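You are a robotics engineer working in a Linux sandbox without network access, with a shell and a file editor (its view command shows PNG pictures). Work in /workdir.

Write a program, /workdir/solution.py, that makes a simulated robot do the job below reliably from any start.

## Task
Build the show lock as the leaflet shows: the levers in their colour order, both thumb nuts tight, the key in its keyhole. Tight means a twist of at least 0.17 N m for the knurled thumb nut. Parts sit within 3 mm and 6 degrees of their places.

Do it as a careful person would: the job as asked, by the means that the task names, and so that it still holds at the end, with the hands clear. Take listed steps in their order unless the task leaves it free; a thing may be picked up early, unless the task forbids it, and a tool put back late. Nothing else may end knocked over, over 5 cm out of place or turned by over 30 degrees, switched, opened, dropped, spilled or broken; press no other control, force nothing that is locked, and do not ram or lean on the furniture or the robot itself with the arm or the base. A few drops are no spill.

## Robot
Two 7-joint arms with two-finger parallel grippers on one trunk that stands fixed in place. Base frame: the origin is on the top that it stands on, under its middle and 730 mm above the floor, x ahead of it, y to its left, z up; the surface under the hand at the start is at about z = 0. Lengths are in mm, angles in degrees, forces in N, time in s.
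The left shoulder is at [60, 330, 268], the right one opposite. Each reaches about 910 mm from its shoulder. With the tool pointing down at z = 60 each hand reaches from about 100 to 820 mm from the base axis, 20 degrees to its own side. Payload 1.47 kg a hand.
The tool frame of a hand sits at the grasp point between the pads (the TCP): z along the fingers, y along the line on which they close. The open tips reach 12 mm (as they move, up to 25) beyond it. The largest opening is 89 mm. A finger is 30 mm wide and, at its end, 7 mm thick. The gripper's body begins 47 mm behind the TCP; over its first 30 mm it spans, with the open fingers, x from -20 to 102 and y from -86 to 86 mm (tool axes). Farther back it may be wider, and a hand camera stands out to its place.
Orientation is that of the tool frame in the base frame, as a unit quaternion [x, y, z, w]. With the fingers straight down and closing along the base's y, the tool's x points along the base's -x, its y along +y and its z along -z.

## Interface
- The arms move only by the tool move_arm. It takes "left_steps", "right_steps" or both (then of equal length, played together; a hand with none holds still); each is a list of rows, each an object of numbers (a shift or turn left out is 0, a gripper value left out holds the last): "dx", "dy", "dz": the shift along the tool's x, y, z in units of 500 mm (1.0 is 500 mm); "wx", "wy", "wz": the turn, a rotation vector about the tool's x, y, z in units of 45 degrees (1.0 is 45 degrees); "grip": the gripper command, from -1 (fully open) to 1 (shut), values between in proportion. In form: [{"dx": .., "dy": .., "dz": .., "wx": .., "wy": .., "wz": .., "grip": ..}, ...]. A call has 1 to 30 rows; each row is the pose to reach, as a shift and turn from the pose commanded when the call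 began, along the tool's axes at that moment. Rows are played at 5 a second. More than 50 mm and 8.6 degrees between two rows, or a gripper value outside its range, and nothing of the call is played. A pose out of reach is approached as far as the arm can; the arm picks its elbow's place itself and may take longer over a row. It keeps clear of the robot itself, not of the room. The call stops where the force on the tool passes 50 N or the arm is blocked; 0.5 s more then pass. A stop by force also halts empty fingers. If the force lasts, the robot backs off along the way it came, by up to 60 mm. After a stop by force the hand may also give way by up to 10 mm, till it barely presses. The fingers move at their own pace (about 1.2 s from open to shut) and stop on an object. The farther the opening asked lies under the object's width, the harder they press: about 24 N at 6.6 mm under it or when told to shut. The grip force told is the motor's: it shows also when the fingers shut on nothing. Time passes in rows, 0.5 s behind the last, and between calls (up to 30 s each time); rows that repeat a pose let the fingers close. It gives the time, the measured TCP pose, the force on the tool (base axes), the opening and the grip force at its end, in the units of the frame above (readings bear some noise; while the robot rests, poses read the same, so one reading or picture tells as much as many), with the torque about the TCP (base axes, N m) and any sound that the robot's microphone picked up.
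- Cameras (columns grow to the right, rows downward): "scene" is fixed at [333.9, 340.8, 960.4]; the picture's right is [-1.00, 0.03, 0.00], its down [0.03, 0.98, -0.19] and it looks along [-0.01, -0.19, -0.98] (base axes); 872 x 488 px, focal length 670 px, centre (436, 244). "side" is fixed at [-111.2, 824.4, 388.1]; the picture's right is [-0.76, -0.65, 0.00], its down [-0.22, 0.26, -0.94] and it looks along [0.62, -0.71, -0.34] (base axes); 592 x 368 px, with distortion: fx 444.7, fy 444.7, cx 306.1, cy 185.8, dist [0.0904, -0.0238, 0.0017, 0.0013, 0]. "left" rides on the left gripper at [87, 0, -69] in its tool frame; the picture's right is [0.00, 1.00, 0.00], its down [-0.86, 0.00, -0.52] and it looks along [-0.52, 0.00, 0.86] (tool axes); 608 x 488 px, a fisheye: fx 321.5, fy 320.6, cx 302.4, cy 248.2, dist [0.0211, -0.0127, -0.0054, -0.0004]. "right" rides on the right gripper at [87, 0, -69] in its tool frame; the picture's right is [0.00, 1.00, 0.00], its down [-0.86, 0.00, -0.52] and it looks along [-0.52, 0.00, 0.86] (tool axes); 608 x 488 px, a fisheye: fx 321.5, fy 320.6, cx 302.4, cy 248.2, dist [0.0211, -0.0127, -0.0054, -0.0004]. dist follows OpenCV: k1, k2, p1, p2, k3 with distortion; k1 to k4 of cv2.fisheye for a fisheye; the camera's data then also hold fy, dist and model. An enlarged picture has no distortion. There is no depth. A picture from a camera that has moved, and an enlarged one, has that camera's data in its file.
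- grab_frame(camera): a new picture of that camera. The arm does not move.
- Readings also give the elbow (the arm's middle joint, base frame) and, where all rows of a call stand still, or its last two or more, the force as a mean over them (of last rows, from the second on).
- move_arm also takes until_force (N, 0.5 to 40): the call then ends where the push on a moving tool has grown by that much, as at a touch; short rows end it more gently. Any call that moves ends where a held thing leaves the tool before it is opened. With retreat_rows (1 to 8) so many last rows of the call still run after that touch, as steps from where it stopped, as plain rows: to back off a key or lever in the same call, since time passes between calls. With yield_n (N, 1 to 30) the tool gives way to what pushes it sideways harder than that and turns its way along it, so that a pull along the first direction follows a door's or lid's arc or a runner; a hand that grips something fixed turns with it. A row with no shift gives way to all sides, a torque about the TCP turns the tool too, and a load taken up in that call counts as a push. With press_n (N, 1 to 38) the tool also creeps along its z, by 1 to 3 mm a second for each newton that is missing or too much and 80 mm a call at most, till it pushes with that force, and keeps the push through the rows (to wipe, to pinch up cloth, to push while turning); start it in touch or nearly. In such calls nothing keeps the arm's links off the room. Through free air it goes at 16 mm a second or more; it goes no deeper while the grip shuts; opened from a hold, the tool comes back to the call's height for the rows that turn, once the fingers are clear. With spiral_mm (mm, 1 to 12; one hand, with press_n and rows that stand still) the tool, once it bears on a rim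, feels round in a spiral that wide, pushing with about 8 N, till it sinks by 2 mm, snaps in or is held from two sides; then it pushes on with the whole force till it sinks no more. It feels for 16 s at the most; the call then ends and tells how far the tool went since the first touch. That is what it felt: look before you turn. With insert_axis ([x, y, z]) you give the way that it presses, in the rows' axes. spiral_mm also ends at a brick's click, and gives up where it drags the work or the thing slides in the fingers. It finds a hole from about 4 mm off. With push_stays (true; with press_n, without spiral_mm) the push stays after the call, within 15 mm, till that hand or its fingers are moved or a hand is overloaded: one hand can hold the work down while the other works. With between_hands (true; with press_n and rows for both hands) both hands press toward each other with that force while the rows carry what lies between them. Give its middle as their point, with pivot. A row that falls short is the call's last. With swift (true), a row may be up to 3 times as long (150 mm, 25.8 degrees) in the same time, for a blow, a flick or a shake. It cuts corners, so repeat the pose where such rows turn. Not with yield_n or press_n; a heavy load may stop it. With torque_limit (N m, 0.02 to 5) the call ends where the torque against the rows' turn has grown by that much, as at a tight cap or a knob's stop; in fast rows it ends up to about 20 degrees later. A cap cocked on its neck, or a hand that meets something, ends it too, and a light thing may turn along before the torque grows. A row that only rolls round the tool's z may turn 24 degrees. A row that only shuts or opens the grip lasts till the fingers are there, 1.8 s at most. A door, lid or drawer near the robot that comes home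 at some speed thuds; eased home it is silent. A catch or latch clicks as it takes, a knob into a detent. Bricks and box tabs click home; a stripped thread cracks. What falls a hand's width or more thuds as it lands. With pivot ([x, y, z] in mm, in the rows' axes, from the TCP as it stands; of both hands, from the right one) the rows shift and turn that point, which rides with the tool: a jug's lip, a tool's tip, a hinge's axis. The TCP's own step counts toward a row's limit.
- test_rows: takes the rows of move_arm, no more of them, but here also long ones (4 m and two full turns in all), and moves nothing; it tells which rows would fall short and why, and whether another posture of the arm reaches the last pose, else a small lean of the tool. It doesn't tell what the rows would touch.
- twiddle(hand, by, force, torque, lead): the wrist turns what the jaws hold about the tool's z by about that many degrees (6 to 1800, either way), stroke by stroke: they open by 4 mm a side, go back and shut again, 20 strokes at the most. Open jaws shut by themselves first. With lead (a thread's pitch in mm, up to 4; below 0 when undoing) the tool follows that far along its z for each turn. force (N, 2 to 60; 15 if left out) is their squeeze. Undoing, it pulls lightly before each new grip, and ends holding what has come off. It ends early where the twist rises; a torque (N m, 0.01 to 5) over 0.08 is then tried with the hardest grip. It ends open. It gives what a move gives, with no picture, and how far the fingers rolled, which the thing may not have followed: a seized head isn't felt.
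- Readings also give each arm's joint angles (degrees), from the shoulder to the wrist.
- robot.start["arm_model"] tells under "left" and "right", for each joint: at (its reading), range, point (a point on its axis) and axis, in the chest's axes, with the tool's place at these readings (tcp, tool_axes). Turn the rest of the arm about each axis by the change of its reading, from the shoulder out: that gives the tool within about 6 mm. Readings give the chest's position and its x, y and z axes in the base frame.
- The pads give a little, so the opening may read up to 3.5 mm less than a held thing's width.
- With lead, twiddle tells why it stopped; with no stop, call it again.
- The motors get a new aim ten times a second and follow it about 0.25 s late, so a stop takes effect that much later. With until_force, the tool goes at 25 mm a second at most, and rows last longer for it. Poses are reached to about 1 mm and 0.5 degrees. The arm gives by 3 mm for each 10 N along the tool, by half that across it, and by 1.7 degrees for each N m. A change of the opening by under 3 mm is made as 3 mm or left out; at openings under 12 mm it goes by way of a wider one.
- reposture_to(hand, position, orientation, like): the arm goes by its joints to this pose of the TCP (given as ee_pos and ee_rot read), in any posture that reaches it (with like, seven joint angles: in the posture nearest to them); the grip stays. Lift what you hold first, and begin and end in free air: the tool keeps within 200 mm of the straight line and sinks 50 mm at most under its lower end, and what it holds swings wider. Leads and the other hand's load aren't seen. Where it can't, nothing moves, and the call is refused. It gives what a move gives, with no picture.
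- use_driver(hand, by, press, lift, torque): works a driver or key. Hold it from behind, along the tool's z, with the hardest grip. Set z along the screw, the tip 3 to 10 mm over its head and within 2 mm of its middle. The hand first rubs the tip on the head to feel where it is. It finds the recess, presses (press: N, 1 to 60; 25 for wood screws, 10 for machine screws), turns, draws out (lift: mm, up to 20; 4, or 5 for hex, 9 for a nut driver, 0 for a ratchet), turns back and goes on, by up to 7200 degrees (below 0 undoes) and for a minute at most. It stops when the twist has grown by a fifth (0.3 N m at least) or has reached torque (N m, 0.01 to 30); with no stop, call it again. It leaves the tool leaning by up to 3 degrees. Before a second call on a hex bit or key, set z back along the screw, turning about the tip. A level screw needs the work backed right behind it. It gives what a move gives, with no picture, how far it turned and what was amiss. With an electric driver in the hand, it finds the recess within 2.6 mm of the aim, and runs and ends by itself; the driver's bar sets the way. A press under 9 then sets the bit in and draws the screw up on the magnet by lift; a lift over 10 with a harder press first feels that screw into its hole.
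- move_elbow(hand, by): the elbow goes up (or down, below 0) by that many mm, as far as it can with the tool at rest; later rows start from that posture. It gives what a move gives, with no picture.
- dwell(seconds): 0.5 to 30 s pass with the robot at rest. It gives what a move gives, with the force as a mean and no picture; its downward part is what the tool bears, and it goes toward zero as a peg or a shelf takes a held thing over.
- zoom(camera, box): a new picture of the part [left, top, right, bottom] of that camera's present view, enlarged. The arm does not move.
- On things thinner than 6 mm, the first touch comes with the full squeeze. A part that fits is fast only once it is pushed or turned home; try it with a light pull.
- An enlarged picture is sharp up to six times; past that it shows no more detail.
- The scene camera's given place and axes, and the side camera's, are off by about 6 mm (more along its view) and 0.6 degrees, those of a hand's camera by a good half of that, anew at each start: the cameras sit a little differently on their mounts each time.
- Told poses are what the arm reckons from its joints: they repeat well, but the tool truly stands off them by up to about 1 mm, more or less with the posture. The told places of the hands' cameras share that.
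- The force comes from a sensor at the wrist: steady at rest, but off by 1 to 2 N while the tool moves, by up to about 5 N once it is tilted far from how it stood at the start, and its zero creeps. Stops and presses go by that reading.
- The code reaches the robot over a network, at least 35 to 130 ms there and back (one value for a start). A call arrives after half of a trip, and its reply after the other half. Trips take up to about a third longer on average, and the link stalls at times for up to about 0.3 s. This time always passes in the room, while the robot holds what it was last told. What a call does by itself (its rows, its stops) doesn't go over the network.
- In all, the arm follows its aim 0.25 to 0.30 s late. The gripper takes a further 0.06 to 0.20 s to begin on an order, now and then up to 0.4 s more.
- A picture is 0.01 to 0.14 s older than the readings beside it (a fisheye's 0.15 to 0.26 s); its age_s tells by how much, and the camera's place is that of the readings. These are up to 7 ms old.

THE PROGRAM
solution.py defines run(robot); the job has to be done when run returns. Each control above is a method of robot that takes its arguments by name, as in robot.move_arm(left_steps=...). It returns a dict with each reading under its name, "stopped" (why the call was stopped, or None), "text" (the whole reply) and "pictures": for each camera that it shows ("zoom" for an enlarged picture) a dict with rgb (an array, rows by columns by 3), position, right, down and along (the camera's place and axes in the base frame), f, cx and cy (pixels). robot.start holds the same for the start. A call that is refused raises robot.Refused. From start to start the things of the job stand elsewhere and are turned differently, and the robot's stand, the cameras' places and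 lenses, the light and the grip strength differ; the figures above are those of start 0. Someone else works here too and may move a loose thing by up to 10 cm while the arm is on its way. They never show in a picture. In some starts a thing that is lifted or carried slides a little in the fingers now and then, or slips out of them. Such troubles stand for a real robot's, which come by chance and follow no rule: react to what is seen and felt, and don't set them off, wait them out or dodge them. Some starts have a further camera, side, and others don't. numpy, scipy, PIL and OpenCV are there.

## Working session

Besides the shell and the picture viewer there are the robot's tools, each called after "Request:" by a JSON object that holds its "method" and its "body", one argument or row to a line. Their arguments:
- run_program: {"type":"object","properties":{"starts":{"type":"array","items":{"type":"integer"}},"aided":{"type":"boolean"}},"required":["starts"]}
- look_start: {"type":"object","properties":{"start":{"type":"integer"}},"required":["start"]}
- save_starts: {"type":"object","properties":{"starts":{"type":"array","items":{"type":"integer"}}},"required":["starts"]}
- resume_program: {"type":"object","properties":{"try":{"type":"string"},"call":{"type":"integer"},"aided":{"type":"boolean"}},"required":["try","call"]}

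Start 0 reads:
time_s: 0.0
left_ee_pos: [435.5, 438.7, 342.8]
left_ee_rot: [0.0, 1.0, -0.001, 0.0]
left_wrist_force: [0.0, 0.0, 0.0]
left_torque: [0.0, 0.0, 0.0]
left_finger_gap: 88.7
left_grip_force: 0.0
left_joint angles: [-31.2, -17.4, 12.6, 115.4, 3.9, 81.7, 160.3]
left_elbow: [33.1, 300.1, 562.9]
right_ee_pos: [389.7, 40.9, 292.9]
right_ee_rot: [0.0, 1.0, 0.0, 0.0]
right_wrist_force: [0.0, 0.0, 0.0]
right_torque: [0.0, 0.0, 0.0]
right_finger_gap: 88.7
right_grip_force: 0.1
right_joint angles: [44.3, 3.3, 4.1, 102.4, -0.2, 74.3, -131.5]
right_elbow: [107.1, -279.0, 558.2]
chest position: [0.1, -0.2, 268.0]
chest axes: [[1.0, 0.0004, 0.0], [-0.0004, 1.0, 0.0], [0.0, 0.0, 1.0]]
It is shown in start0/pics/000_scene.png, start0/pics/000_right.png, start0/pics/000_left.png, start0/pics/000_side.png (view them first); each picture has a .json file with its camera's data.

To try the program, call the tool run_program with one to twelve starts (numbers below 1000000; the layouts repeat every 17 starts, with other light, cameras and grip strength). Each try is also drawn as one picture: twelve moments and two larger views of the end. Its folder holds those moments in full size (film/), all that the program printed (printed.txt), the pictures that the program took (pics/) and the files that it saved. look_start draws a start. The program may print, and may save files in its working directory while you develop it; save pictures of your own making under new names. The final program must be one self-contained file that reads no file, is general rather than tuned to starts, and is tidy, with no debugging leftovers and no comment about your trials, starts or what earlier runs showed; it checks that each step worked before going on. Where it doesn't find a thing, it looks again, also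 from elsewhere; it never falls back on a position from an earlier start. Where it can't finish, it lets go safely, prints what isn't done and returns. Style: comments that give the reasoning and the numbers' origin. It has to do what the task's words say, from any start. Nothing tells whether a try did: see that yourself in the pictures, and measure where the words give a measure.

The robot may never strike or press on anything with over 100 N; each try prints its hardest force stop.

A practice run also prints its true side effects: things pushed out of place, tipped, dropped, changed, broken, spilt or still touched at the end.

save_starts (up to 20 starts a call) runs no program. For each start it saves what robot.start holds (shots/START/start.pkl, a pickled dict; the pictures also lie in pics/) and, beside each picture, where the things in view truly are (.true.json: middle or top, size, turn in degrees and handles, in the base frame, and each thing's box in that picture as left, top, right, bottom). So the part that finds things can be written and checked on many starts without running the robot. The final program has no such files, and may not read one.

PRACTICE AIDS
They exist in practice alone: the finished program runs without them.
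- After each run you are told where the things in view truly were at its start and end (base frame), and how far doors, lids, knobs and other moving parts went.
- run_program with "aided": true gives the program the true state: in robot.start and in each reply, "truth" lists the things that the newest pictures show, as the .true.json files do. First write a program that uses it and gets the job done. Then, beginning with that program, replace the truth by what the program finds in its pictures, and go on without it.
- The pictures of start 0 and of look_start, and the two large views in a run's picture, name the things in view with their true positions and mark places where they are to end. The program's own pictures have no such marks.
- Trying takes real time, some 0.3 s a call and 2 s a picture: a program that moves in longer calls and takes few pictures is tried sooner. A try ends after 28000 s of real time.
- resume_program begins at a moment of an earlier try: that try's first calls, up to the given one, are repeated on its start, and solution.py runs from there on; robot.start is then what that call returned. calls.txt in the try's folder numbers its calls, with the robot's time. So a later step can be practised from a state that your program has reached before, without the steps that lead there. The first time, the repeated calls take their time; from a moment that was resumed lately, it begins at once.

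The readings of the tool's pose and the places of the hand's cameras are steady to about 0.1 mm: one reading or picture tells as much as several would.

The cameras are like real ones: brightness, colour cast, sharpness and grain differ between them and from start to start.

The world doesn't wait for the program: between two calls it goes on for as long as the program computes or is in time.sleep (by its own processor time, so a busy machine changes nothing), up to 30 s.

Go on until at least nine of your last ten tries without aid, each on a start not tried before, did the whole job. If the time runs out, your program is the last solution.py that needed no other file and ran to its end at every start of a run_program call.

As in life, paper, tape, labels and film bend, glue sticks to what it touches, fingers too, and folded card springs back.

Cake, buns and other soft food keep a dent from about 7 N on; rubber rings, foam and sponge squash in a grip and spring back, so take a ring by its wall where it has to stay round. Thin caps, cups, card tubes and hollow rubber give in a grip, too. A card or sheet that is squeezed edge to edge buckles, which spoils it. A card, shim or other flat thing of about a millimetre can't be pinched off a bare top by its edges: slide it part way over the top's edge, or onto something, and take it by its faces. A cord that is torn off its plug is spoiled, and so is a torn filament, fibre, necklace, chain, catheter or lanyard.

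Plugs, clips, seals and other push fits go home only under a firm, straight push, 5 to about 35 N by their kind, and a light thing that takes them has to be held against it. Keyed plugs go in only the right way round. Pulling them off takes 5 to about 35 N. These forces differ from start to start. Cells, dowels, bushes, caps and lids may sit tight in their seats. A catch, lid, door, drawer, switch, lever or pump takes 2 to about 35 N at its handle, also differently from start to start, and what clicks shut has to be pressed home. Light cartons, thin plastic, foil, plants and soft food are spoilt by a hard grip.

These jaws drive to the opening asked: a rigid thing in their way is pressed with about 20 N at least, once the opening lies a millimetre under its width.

```bash
cd /workdir; ls -laR . | head -50; for f in start0/pics/*.json; do echo $f; cat $f; echo; done; nproc; free -g
```

```text
.:
total 16
drwxr-xr-x  4 agent agent 4096 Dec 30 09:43 .
drwxr-xr-x 22 root  root  4096 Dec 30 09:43 ..
drwxr-xr-x  2 agent agent 4096 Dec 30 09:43 pics
drwxr-xr-x  3 agent agent 4096 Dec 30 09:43 start0

./pics:
total 8
drwxr-xr-x 2 agent agent 4096 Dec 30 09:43 .
drwxr-xr-x 4 agent agent 4096 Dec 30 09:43 ..

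./start0:
total 12
drwxr-xr-x 3 agent agent 4096 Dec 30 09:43 .
drwxr-xr-x 4 agent agent 4096 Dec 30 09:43 ..
drwxr-xr-x 2 agent agent 4096 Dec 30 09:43 pics

./start0/pics:
total 1668
drwxr-xr-x 2 agent agent   4096 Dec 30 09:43 .
drwxr-xr-x 3 agent agent   4096 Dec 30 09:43 ..
-rw-r--r-- 1 agent agent    271 Jan  1  1970 000_left.json
-rw-r--r-- 1 agent agent 386787 Jan  1  1970 000_left.png
-rw-r--r-- 1 agent agent    270 Jan  1  1970 000_right.json
-rw-r--r-- 1 agent agent 441025 Jan  1  1970 000_right.png
-rw-r--r-- 1 agent agent    195 Jan  1  1970 000_scene.json
-rw-r--r-- 1 agent agent 532299 Jan  1  1970 000_scene.png
-rw-r--r-- 1 agent agent    275 Jan  1  1970 000_side.json
-rw-r--r-- 1 agent agent 318077 Jan  1  1970 000_side.png
start0/pics/000_left.json
{"position": [349.0, 438.2, 412.3], "right": [-0.0012, 1.0, -0.0005], "down": [0.8556, 0.0013, 0.5176], "along": [0.5176, 0.0001, -0.8556], "f": 321.5, "cx": 302.4, "cy": 248.2, "fy": 320.6, "dist": [0.0211, -0.0127, -0.0054, -0.0004], "model": "fisheye", "age_s": 0.223}
start0/pics/000_right.json
{"position": [303.2, 41.0, 362.9], "right": [-0.0005, 1.0, 0.0013], "down": [0.8553, -0.0002, 0.5182], "along": [0.5182, 0.0015, -0.8553], "f": 321.5, "cx": 302.4, "cy": 248.2, "fy": 320.6, "dist": [0.0211, -0.0127, -0.0054, -0.0004], "model": "fisheye", "age_s": 0.203}
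start0/pics/000_scene.json
{"position": [333.9, 340.8, 960.4], "right": [-0.9996, 0.0269, 0.0], "down": [0.0264, 0.9817, -0.1885], "along": [-0.0051, -0.1884, -0.9821], "f": 670.4, "cx": 436.0, "cy": 244.0, "age_s": 0.036}
start0/pics/000_side.json
{"position": [-111.2, 824.4, 388.1], "right": [-0.7564, -0.6541, 0.0], "down": [-0.2209, 0.2555, -0.9412], "along": [0.6157, -0.7119, -0.3377], "f": 444.7, "cx": 306.1, "cy": 185.8, "fy": 444.7, "dist": [0.0904, -0.0238, 0.0017, 0.0013, 0], "model": "radial", "age_s": 0.024}
2
               total        used        free      shared  buff/cache   available
Mem:               3           0           3           0           0           3
Swap:              0           0           0
```

View /workdir/start0/pics/000_scene.png

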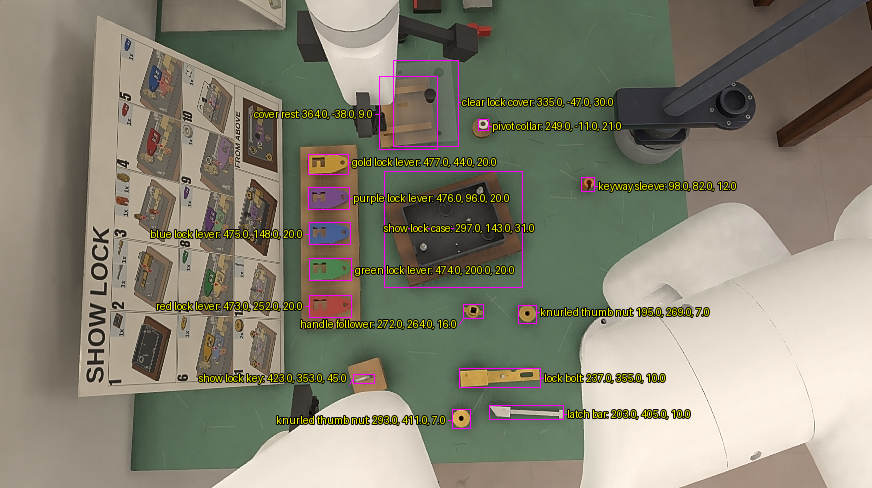

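View /workdir/start0/pics/000_right.png

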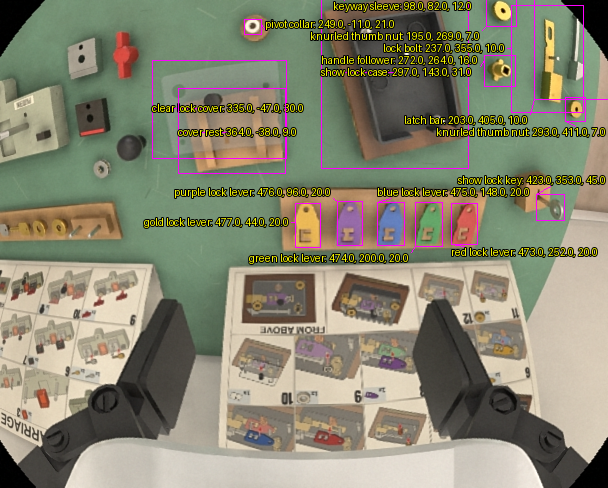

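View /workdir/start0/pics/000_left.png

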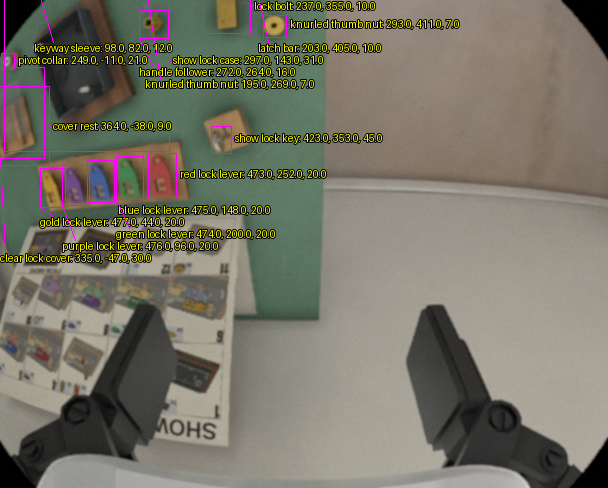

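View /workdir/start0/pics/000_side.png

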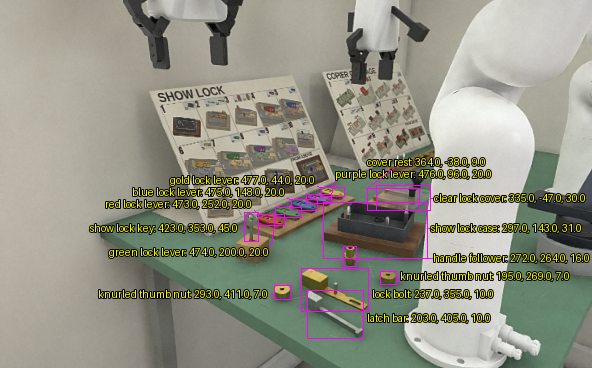

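Request:
{"method": "save_starts", "body": {
  "starts": [0,1,2,3,4,5,6,7,8,9,10,11,12,13,14,15,16]
}}

```text
shots/0: start.pkl, pics/000_scene.true.json, pics/000_right.true.json, pics/000_left.true.json, pics/000_side.true.json
shots/1: start.pkl, pics/000_scene.true.json, pics/000_right.true.json, pics/000_left.true.json, pics/000_side.true.json
shots/2: start.pkl, pics/000_scene.true.json, pics/000_right.true.json, pics/000_left.true.json, pics/000_side.true.json
shots/3: start.pkl, pics/000_scene.true.json, pics/000_right.true.json, pics/000_left.true.json, pics/000_side.true.json
shots/4: start.pkl, pics/000_scene.true.json, pics/000_right.true.json, pics/000_left.true.json, pics/000_side.true.json
shots/5: start.pkl, pics/000_scene.true.json, pics/000_right.true.json, pics/000_left.true.json, pics/000_side.true.json
shots/6: start.pkl, pics/000_scene.true.json, pics/000_right.true.json, pics/000_left.true.json, pics/000_side.true.json
shots/7: start.pkl, pics/000_scene.true.json, pics/000_right.true.json, pics/000_left.true.json, pics/000_side.true.json
shots/8: start.pkl, pics/000_scene.true.json, pics/000_right.true.json, pics/000_left.true.json, pics/000_side.true.json
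shots/9: start.pkl, pics/000_scene.true.json, pics/000_right.true.json, pics/000_left.true.json, pics/000_side.true.json
shots/10: start.pkl, pics/000_scene.true.json, pics/000_right.true.json, pics/000_left.true.json, pics/000_side.true.json
shots/11: start.pkl, pics/000_scene.true.json, pics/000_right.true.json, pics/000_left.true.json, pics/000_side.true.json
shots/12: start.pkl, pics/000_scene.true.json, pics/000_right.true.json, pics/000_left.true.json, pics/000_side.true.json
shots/13: start.pkl, pics/000_scene.true.json, pics/000_right.true.json, pics/000_left.true.json, pics/000_side.true.json
shots/14: start.pkl, pics/000_scene.true.json, pics/000_right.true.json, pics/000_left.true.json, pics/000_side.true.json
shots/15: start.pkl, pics/000_scene.true.json, pics/000_right.true.json, pics/000_left.true.json, pics/000_side.true.json
shots/16: start.pkl, pics/000_scene.true.json, pics/000_right.true.json, pics/000_left.true.json, pics/000_side.true.json
```

```bash
cd /workdir; ls -R shots | head -40; cat shots/0/pics/*scene*.true.json
```

```text
shots:
0
1
10
11
12
13
14
15
16
2
3
4
5
6
7
8
9

shots/0:
pics
start.pkl

shots/0/pics:
000_left.json
000_left.png
000_left.true.json
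000_right.json
000_right.png
000_right.true.json
000_scene.json
000_scene.png
000_scene.true.json
000_side.json
000_side.png
000_side.true.json

shots/1:
pics
start.pkl
{"time_s": 0.0, "things": [{"name": "show lock case", "centre": [297.0, 143.0, 31.0], "size": [170.0, 124.0, 62.0], "yaw": 17.0, "tilt": 0, "foot_top_z": [0.0, 62.0], "box": [384, 171, 522, 287]}, {"name": "lock bolt", "centre": [237.0, 355.0, 10.0], "size": [112.0, 22.0, 20.0], "yaw": 2.0, "tilt": 0, "foot_top_z": [0.0, 21.0], "box": [459, 368, 540, 387]}, {"name": "red lock lever", "centre": [473.0, 252.0, 20.0], "size": [58.0, 30.0, 3.0], "yaw": 1.0, "tilt": 0, "foot_top_z": [18.0, 21.0], "box": [309, 295, 351, 317]}, {"name": "blue lock lever", "centre": [475.0, 148.0, 20.0], "size": [58.0, 30.0, 3.0], "yaw": 1.0, "tilt": 0, "foot_top_z": [18.0, 21.0], "box": [309, 222, 350, 244]}, {"name": "gold lock lever", "centre": [477.0, 44.0, 20.0], "size": [58.0, 30.0, 3.0], "yaw": 1.0, "tilt": 0, "foot_top_z": [18.0, 21.0], "box": [308, 154, 348, 174]}, {"name": "green lock lever", "centre": [474.0, 200.0, 20.0], "size": [58.0, 30.0, 3.0], "yaw": 1.0, "tilt": 0, "foot_top_z": [18.0, 21.0], "box": [309, 258, 351, 280]}, {"name": "purple lock lever", "centre": [476.0, 96.0, 20.0], "size": [58.0, 30.0, 3.0], "yaw": 1.0, "tilt": 0, "foot_top_z": [18.0, 21.0], "box": [308, 187, 349, 209]}, {"name": "pivot collar", "centre": [249.0, -11.0, 21.0], "size": [15.0, 14.0, 5.0], "yaw": -89.0, "tilt": 0, "foot_top_z": [18.0, 23.0], "box": [478, 119, 488, 130]}, {"name": "latch bar", "centre": [203.0, 405.0, 10.0], "size": [102.0, 14.0, 20.0], "yaw": -4.0, "tilt": 0, "foot_top_z": [0.0, 20.0], "box": [489, 405, 563, 419]}, {"name": "handle follower", "centre": [272.0, 264.0, 16.0], "size": [19.0, 28.0, 32.0], "yaw": 77.0,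 "tilt": 0, "foot_top_z": [0.0, 32.0], "box": [463, 304, 483, 318]}, {"name": "keyway sleeve", "centre": [98.0, 82.0, 12.0], "size": [15.0, 15.0, 23.0], "yaw": -179.0, "tilt": 0, "foot_top_z": [0.0, 23.0], "box": [581, 177, 594, 191]}, {"name": "clear lock cover", "centre": [335.0, -47.0, 30.0], "size": [128.0, 92.0, 23.0], "yaw": 93.0, "tilt": 0, "foot_top_z": [18.0, 41.0], "box": [393, 60, 458, 146]}, {"name": "show lock key", "centre": [423.0, 353.0, 45.0], "size": [6.0, 26.0, 78.0], "yaw": -74.0, "tilt": 2, "foot_top_z": [6.0, 84.0], "box": [353, 374, 374, 383]}, {"name": "knurled thumb nut", "centre": [293.0, 411.0, 7.0], "size": [24.0, 23.0, 13.0], "yaw": 116.0, "tilt": 0, "foot_top_z": [0.0, 13.0], "box": [452, 409, 470, 428]}, {"name": "knurled thumb nut", "centre": [195.0, 269.0, 7.0], "size": [24.0, 23.0, 13.0], "yaw": -70.0, "tilt": 0, "foot_top_z": [0.0, 13.0], "box": [518, 305, 536, 323]}, {"name": "cover rest", "centre": [364.0, -38.0, 9.0], "size": [104.0, 84.0, 18.0], "yaw": -84.0, "tilt": 0, "foot_top_z": [0.0, 18.0], "box": [379, 76, 437, 149]}]}
```

```bash
cd /workdir; ls; python3 -c "
import pickle
s=pickle.load(open('shots/0/start.pkl','rb'))
for k,v in s.items():
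    if k=='pictures':
        for c,p in v.items(): print(c,{a:(b if a!='rgb' else b.shape) for a,b in p.items()})
    else: print(k,':',v)
"
python3 - <<'E'
from PIL import Image
import numpy as np
for g in range(3):
    W=Image.new('RGB',(872*2,488*3))
    for i in range(6):
        n=g*6+i
        if n>16: break
        W.paste(Image.open(f'/workdir/shots/{n}/pics/000_scene.png'),((i%2)*872,(i//2)*488))
    W.save(f'/workdir/m{g}.png')
E
```

```text
pics
shots
start0
stopped : None
text : time_s: 0.0
left_ee_pos: [435.5, 438.7, 342.8]
left_ee_rot: [0.0, 1.0, -0.001, 0.0]
left_wrist_force: [0.0, 0.0, 0.0]
left_torque: [0.0, 0.0, 0.0]
left_finger_gap: 88.7
left_grip_force: 0.0
left_joint angles: [-31.2, -17.4, 12.6, 115.4, 3.9, 81.7, 160.3]
left_elbow: [33.1, 300.1, 562.9]
right_ee_pos: [389.7, 40.9, 292.9]
right_ee_rot: [0.0, 1.0, 0.0, 0.0]
right_wrist_force: [0.0, 0.0, 0.0]
right_torque: [0.0, 0.0, 0.0]
right_finger_gap: 88.7
right_grip_force: 0.1
right_joint angles: [44.3, 3.3, 4.1, 102.4, -0.2, 74.3, -131.5]
right_elbow: [107.1, -279.0, 558.2]
chest position: [0.1, -0.2, 268.0]
chest axes: [[1.0, 0.0004, 0.0], [-0.0004, 1.0, 0.0], [0.0, 0.0, 1.0]]
time_s : 0.0
left_ee_pos : [435.5, 438.7, 342.8]
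left_ee_rot : [0.0, 1.0, -0.001, 0.0]
left_wrist_force : [0.0, 0.0, 0.0]
left_torque : [0.0, 0.0, 0.0]
left_finger_gap : 88.7
left_grip_force : 0.0
left_joint angles : [-31.2, -17.4, 12.6, 115.4, 3.9, 81.7, 160.3]
left_elbow : [33.1, 300.1, 562.9]
right_ee_pos : [389.7, 40.9, 292.9]
right_ee_rot : [0.0, 1.0, 0.0, 0.0]
right_wrist_force : [0.0, 0.0, 0.0]
right_torque : [0.0, 0.0, 0.0]
right_finger_gap : 88.7
right_grip_force : 0.1
right_joint angles : [44.3, 3.3, 4.1, 102.4, -0.2, 74.3, -131.5]
right_elbow : [107.1, -279.0, 558.2]
chest position : [0.1, -0.2, 268.0]
chest axes : [[1.0, 0.0004, 0.0], [-0.0004, 1.0, 0.0], [0.0, 0.0, 1.0]]
scene {'position': array([333.9, 340.8, 960.4]), 'right': array([-0.9996,  0.0269,  0.    ]), 'down': array([ 0.0264,  0.9817, -0.1885]), 'along': array([-0.0051, -0.1884, -0.9821]), 'f': 670.4, 'cx': 436.0, 'cy': 244.0, 'age_s': 0.036, 'rgb': (488, 872, 3)}
right {'position': array([303.2,  41. , 362.9]), 'right': array([-5.0e-04,  1.0e+00,  1.3e-03]), 'down': array([ 8.553e-01, -2.000e-04,  5.182e-01]), 'along': array([ 0.5182,  0.0015, -0.8553]), 'f': 321.5, 'cx': 302.4, 'cy': 248.2, 'fy': 320.6, 'dist': array([ 0.0211, -0.0127, -0.0054, -0.0004]), 'model': 'fisheye', 'age_s': 0.203, 'rgb': (488, 608, 3)}
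left {'position': array([349. , 438.2, 412.3]), 'right': array([-1.2e-03,  1.0e+00, -5.0e-04]), 'down': array([0.8556, 0.0013, 0.5176]), 'along': array([ 5.176e-01,  1.000e-04, -8.556e-01]), 'f': 321.5, 'cx': 302.4, 'cy': 248.2, 'fy': 320.6, 'dist': array([ 0.0211, -0.0127, -0.0054, -0.0004]), 'model': 'fisheye', 'age_s': 0.223, 'rgb': (488, 608, 3)}
side {'position': array([-111.2,  824.4,  388.1]), 'right': array([-0.7564, -0.6541,  0.    ]), 'down': array([-0.2209,  0.2555, -0.9412]), 'along': array([ 0.6157, -0.7119, -0.3377]), 'f': 444.7, 'cx': 306.1, 'cy': 185.8, 'fy': 444.7, 'dist': array([ 0.0904, -0.0238,  0.0017,  0.0013,  0.    ]), 'model': 'radial', 'age_s': 0.024, 'rgb': (368, 592, 3)}
arm_model : {'left': {'at': [-31.19, -17.41, 12.62, 115.37, 3.85, 81.7, 160.32], 'range': [[-175.0, 175.0], [-116.0, 118.0], [-175.0, 175.0], [-3.0, 181.0], [-175.0, 175.0], [-95.0, 178.0], [-175.0, 175.0]], 'point': [[60.0, 330.0, 0.0], [60.0, 330.0, 0.0], [-15.0, 284.6, 279.6], [32.8, 300.1, 294.9], [364.1, 413.2, 321.8], [364.1, 413.2, 321.8], [435.6, 438.7, 224.7]], 'axis': [[0.0, 0.0, -1.0], [-0.518, 0.8554, 0.0], [0.2559, 0.155, -0.9542], [-0.3271, 0.9427, 0.0654], [-0.9316, -0.3333, 0.1451], [-0.3371, 0.9415, -0.0012], [0.0003, 0.0013, 1.0]], 'slides': [False, False, False, False, False, False, False], 'tcp': [435.6, 438.5, 74.9], 'tool_axes': [[-1.0, -0.0003, 0.0003], [-0.0003, 1.0, -0.0013], [-0.0003, -0.0013, -1.0]]}, 'right': {'at': [44.35, 3.33, 4.12, 102.36, -0.24, 74.3, -131.45], 'range': [[-175.0, 175.0], [-116.0, 118.0], [-175.0, 175.0], [-3.0, 181.0], [-175.0, 175.0], [-95.0, 178.0], [-175.0, 175.0]], 'point': [[60.0, -330.0, 0.0], [60.0, -330.0, 0.0], [72.2, -318.1, 292.5], [106.9, -278.9, 289.5], [339.4, -16.3, 271.6], [339.4, -16.3, 271.6], [389.7, 40.7, 174.6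]], 'axis': [[0.0, 0.0, 1.0], [-0.699, 0.7151, 0.0], [0.0415, 0.0406, 0.9983], [-0.7485, 0.6631, 0.0042], [0.6376, 0.7215, -0.2701], [-0.7493, 0.6622, 0.0001], [0.0002, 0.0004, -1.0]], 'slides': [False, False, False, False, False, False, False], 'tcp': [389.8, 40.7, 24.8], 'tool_axes': [[-1.0, 0.0003, -0.0002], [0.0003, 1.0, 0.0004], [0.0002, 0.0004, -1.0]]}}
```

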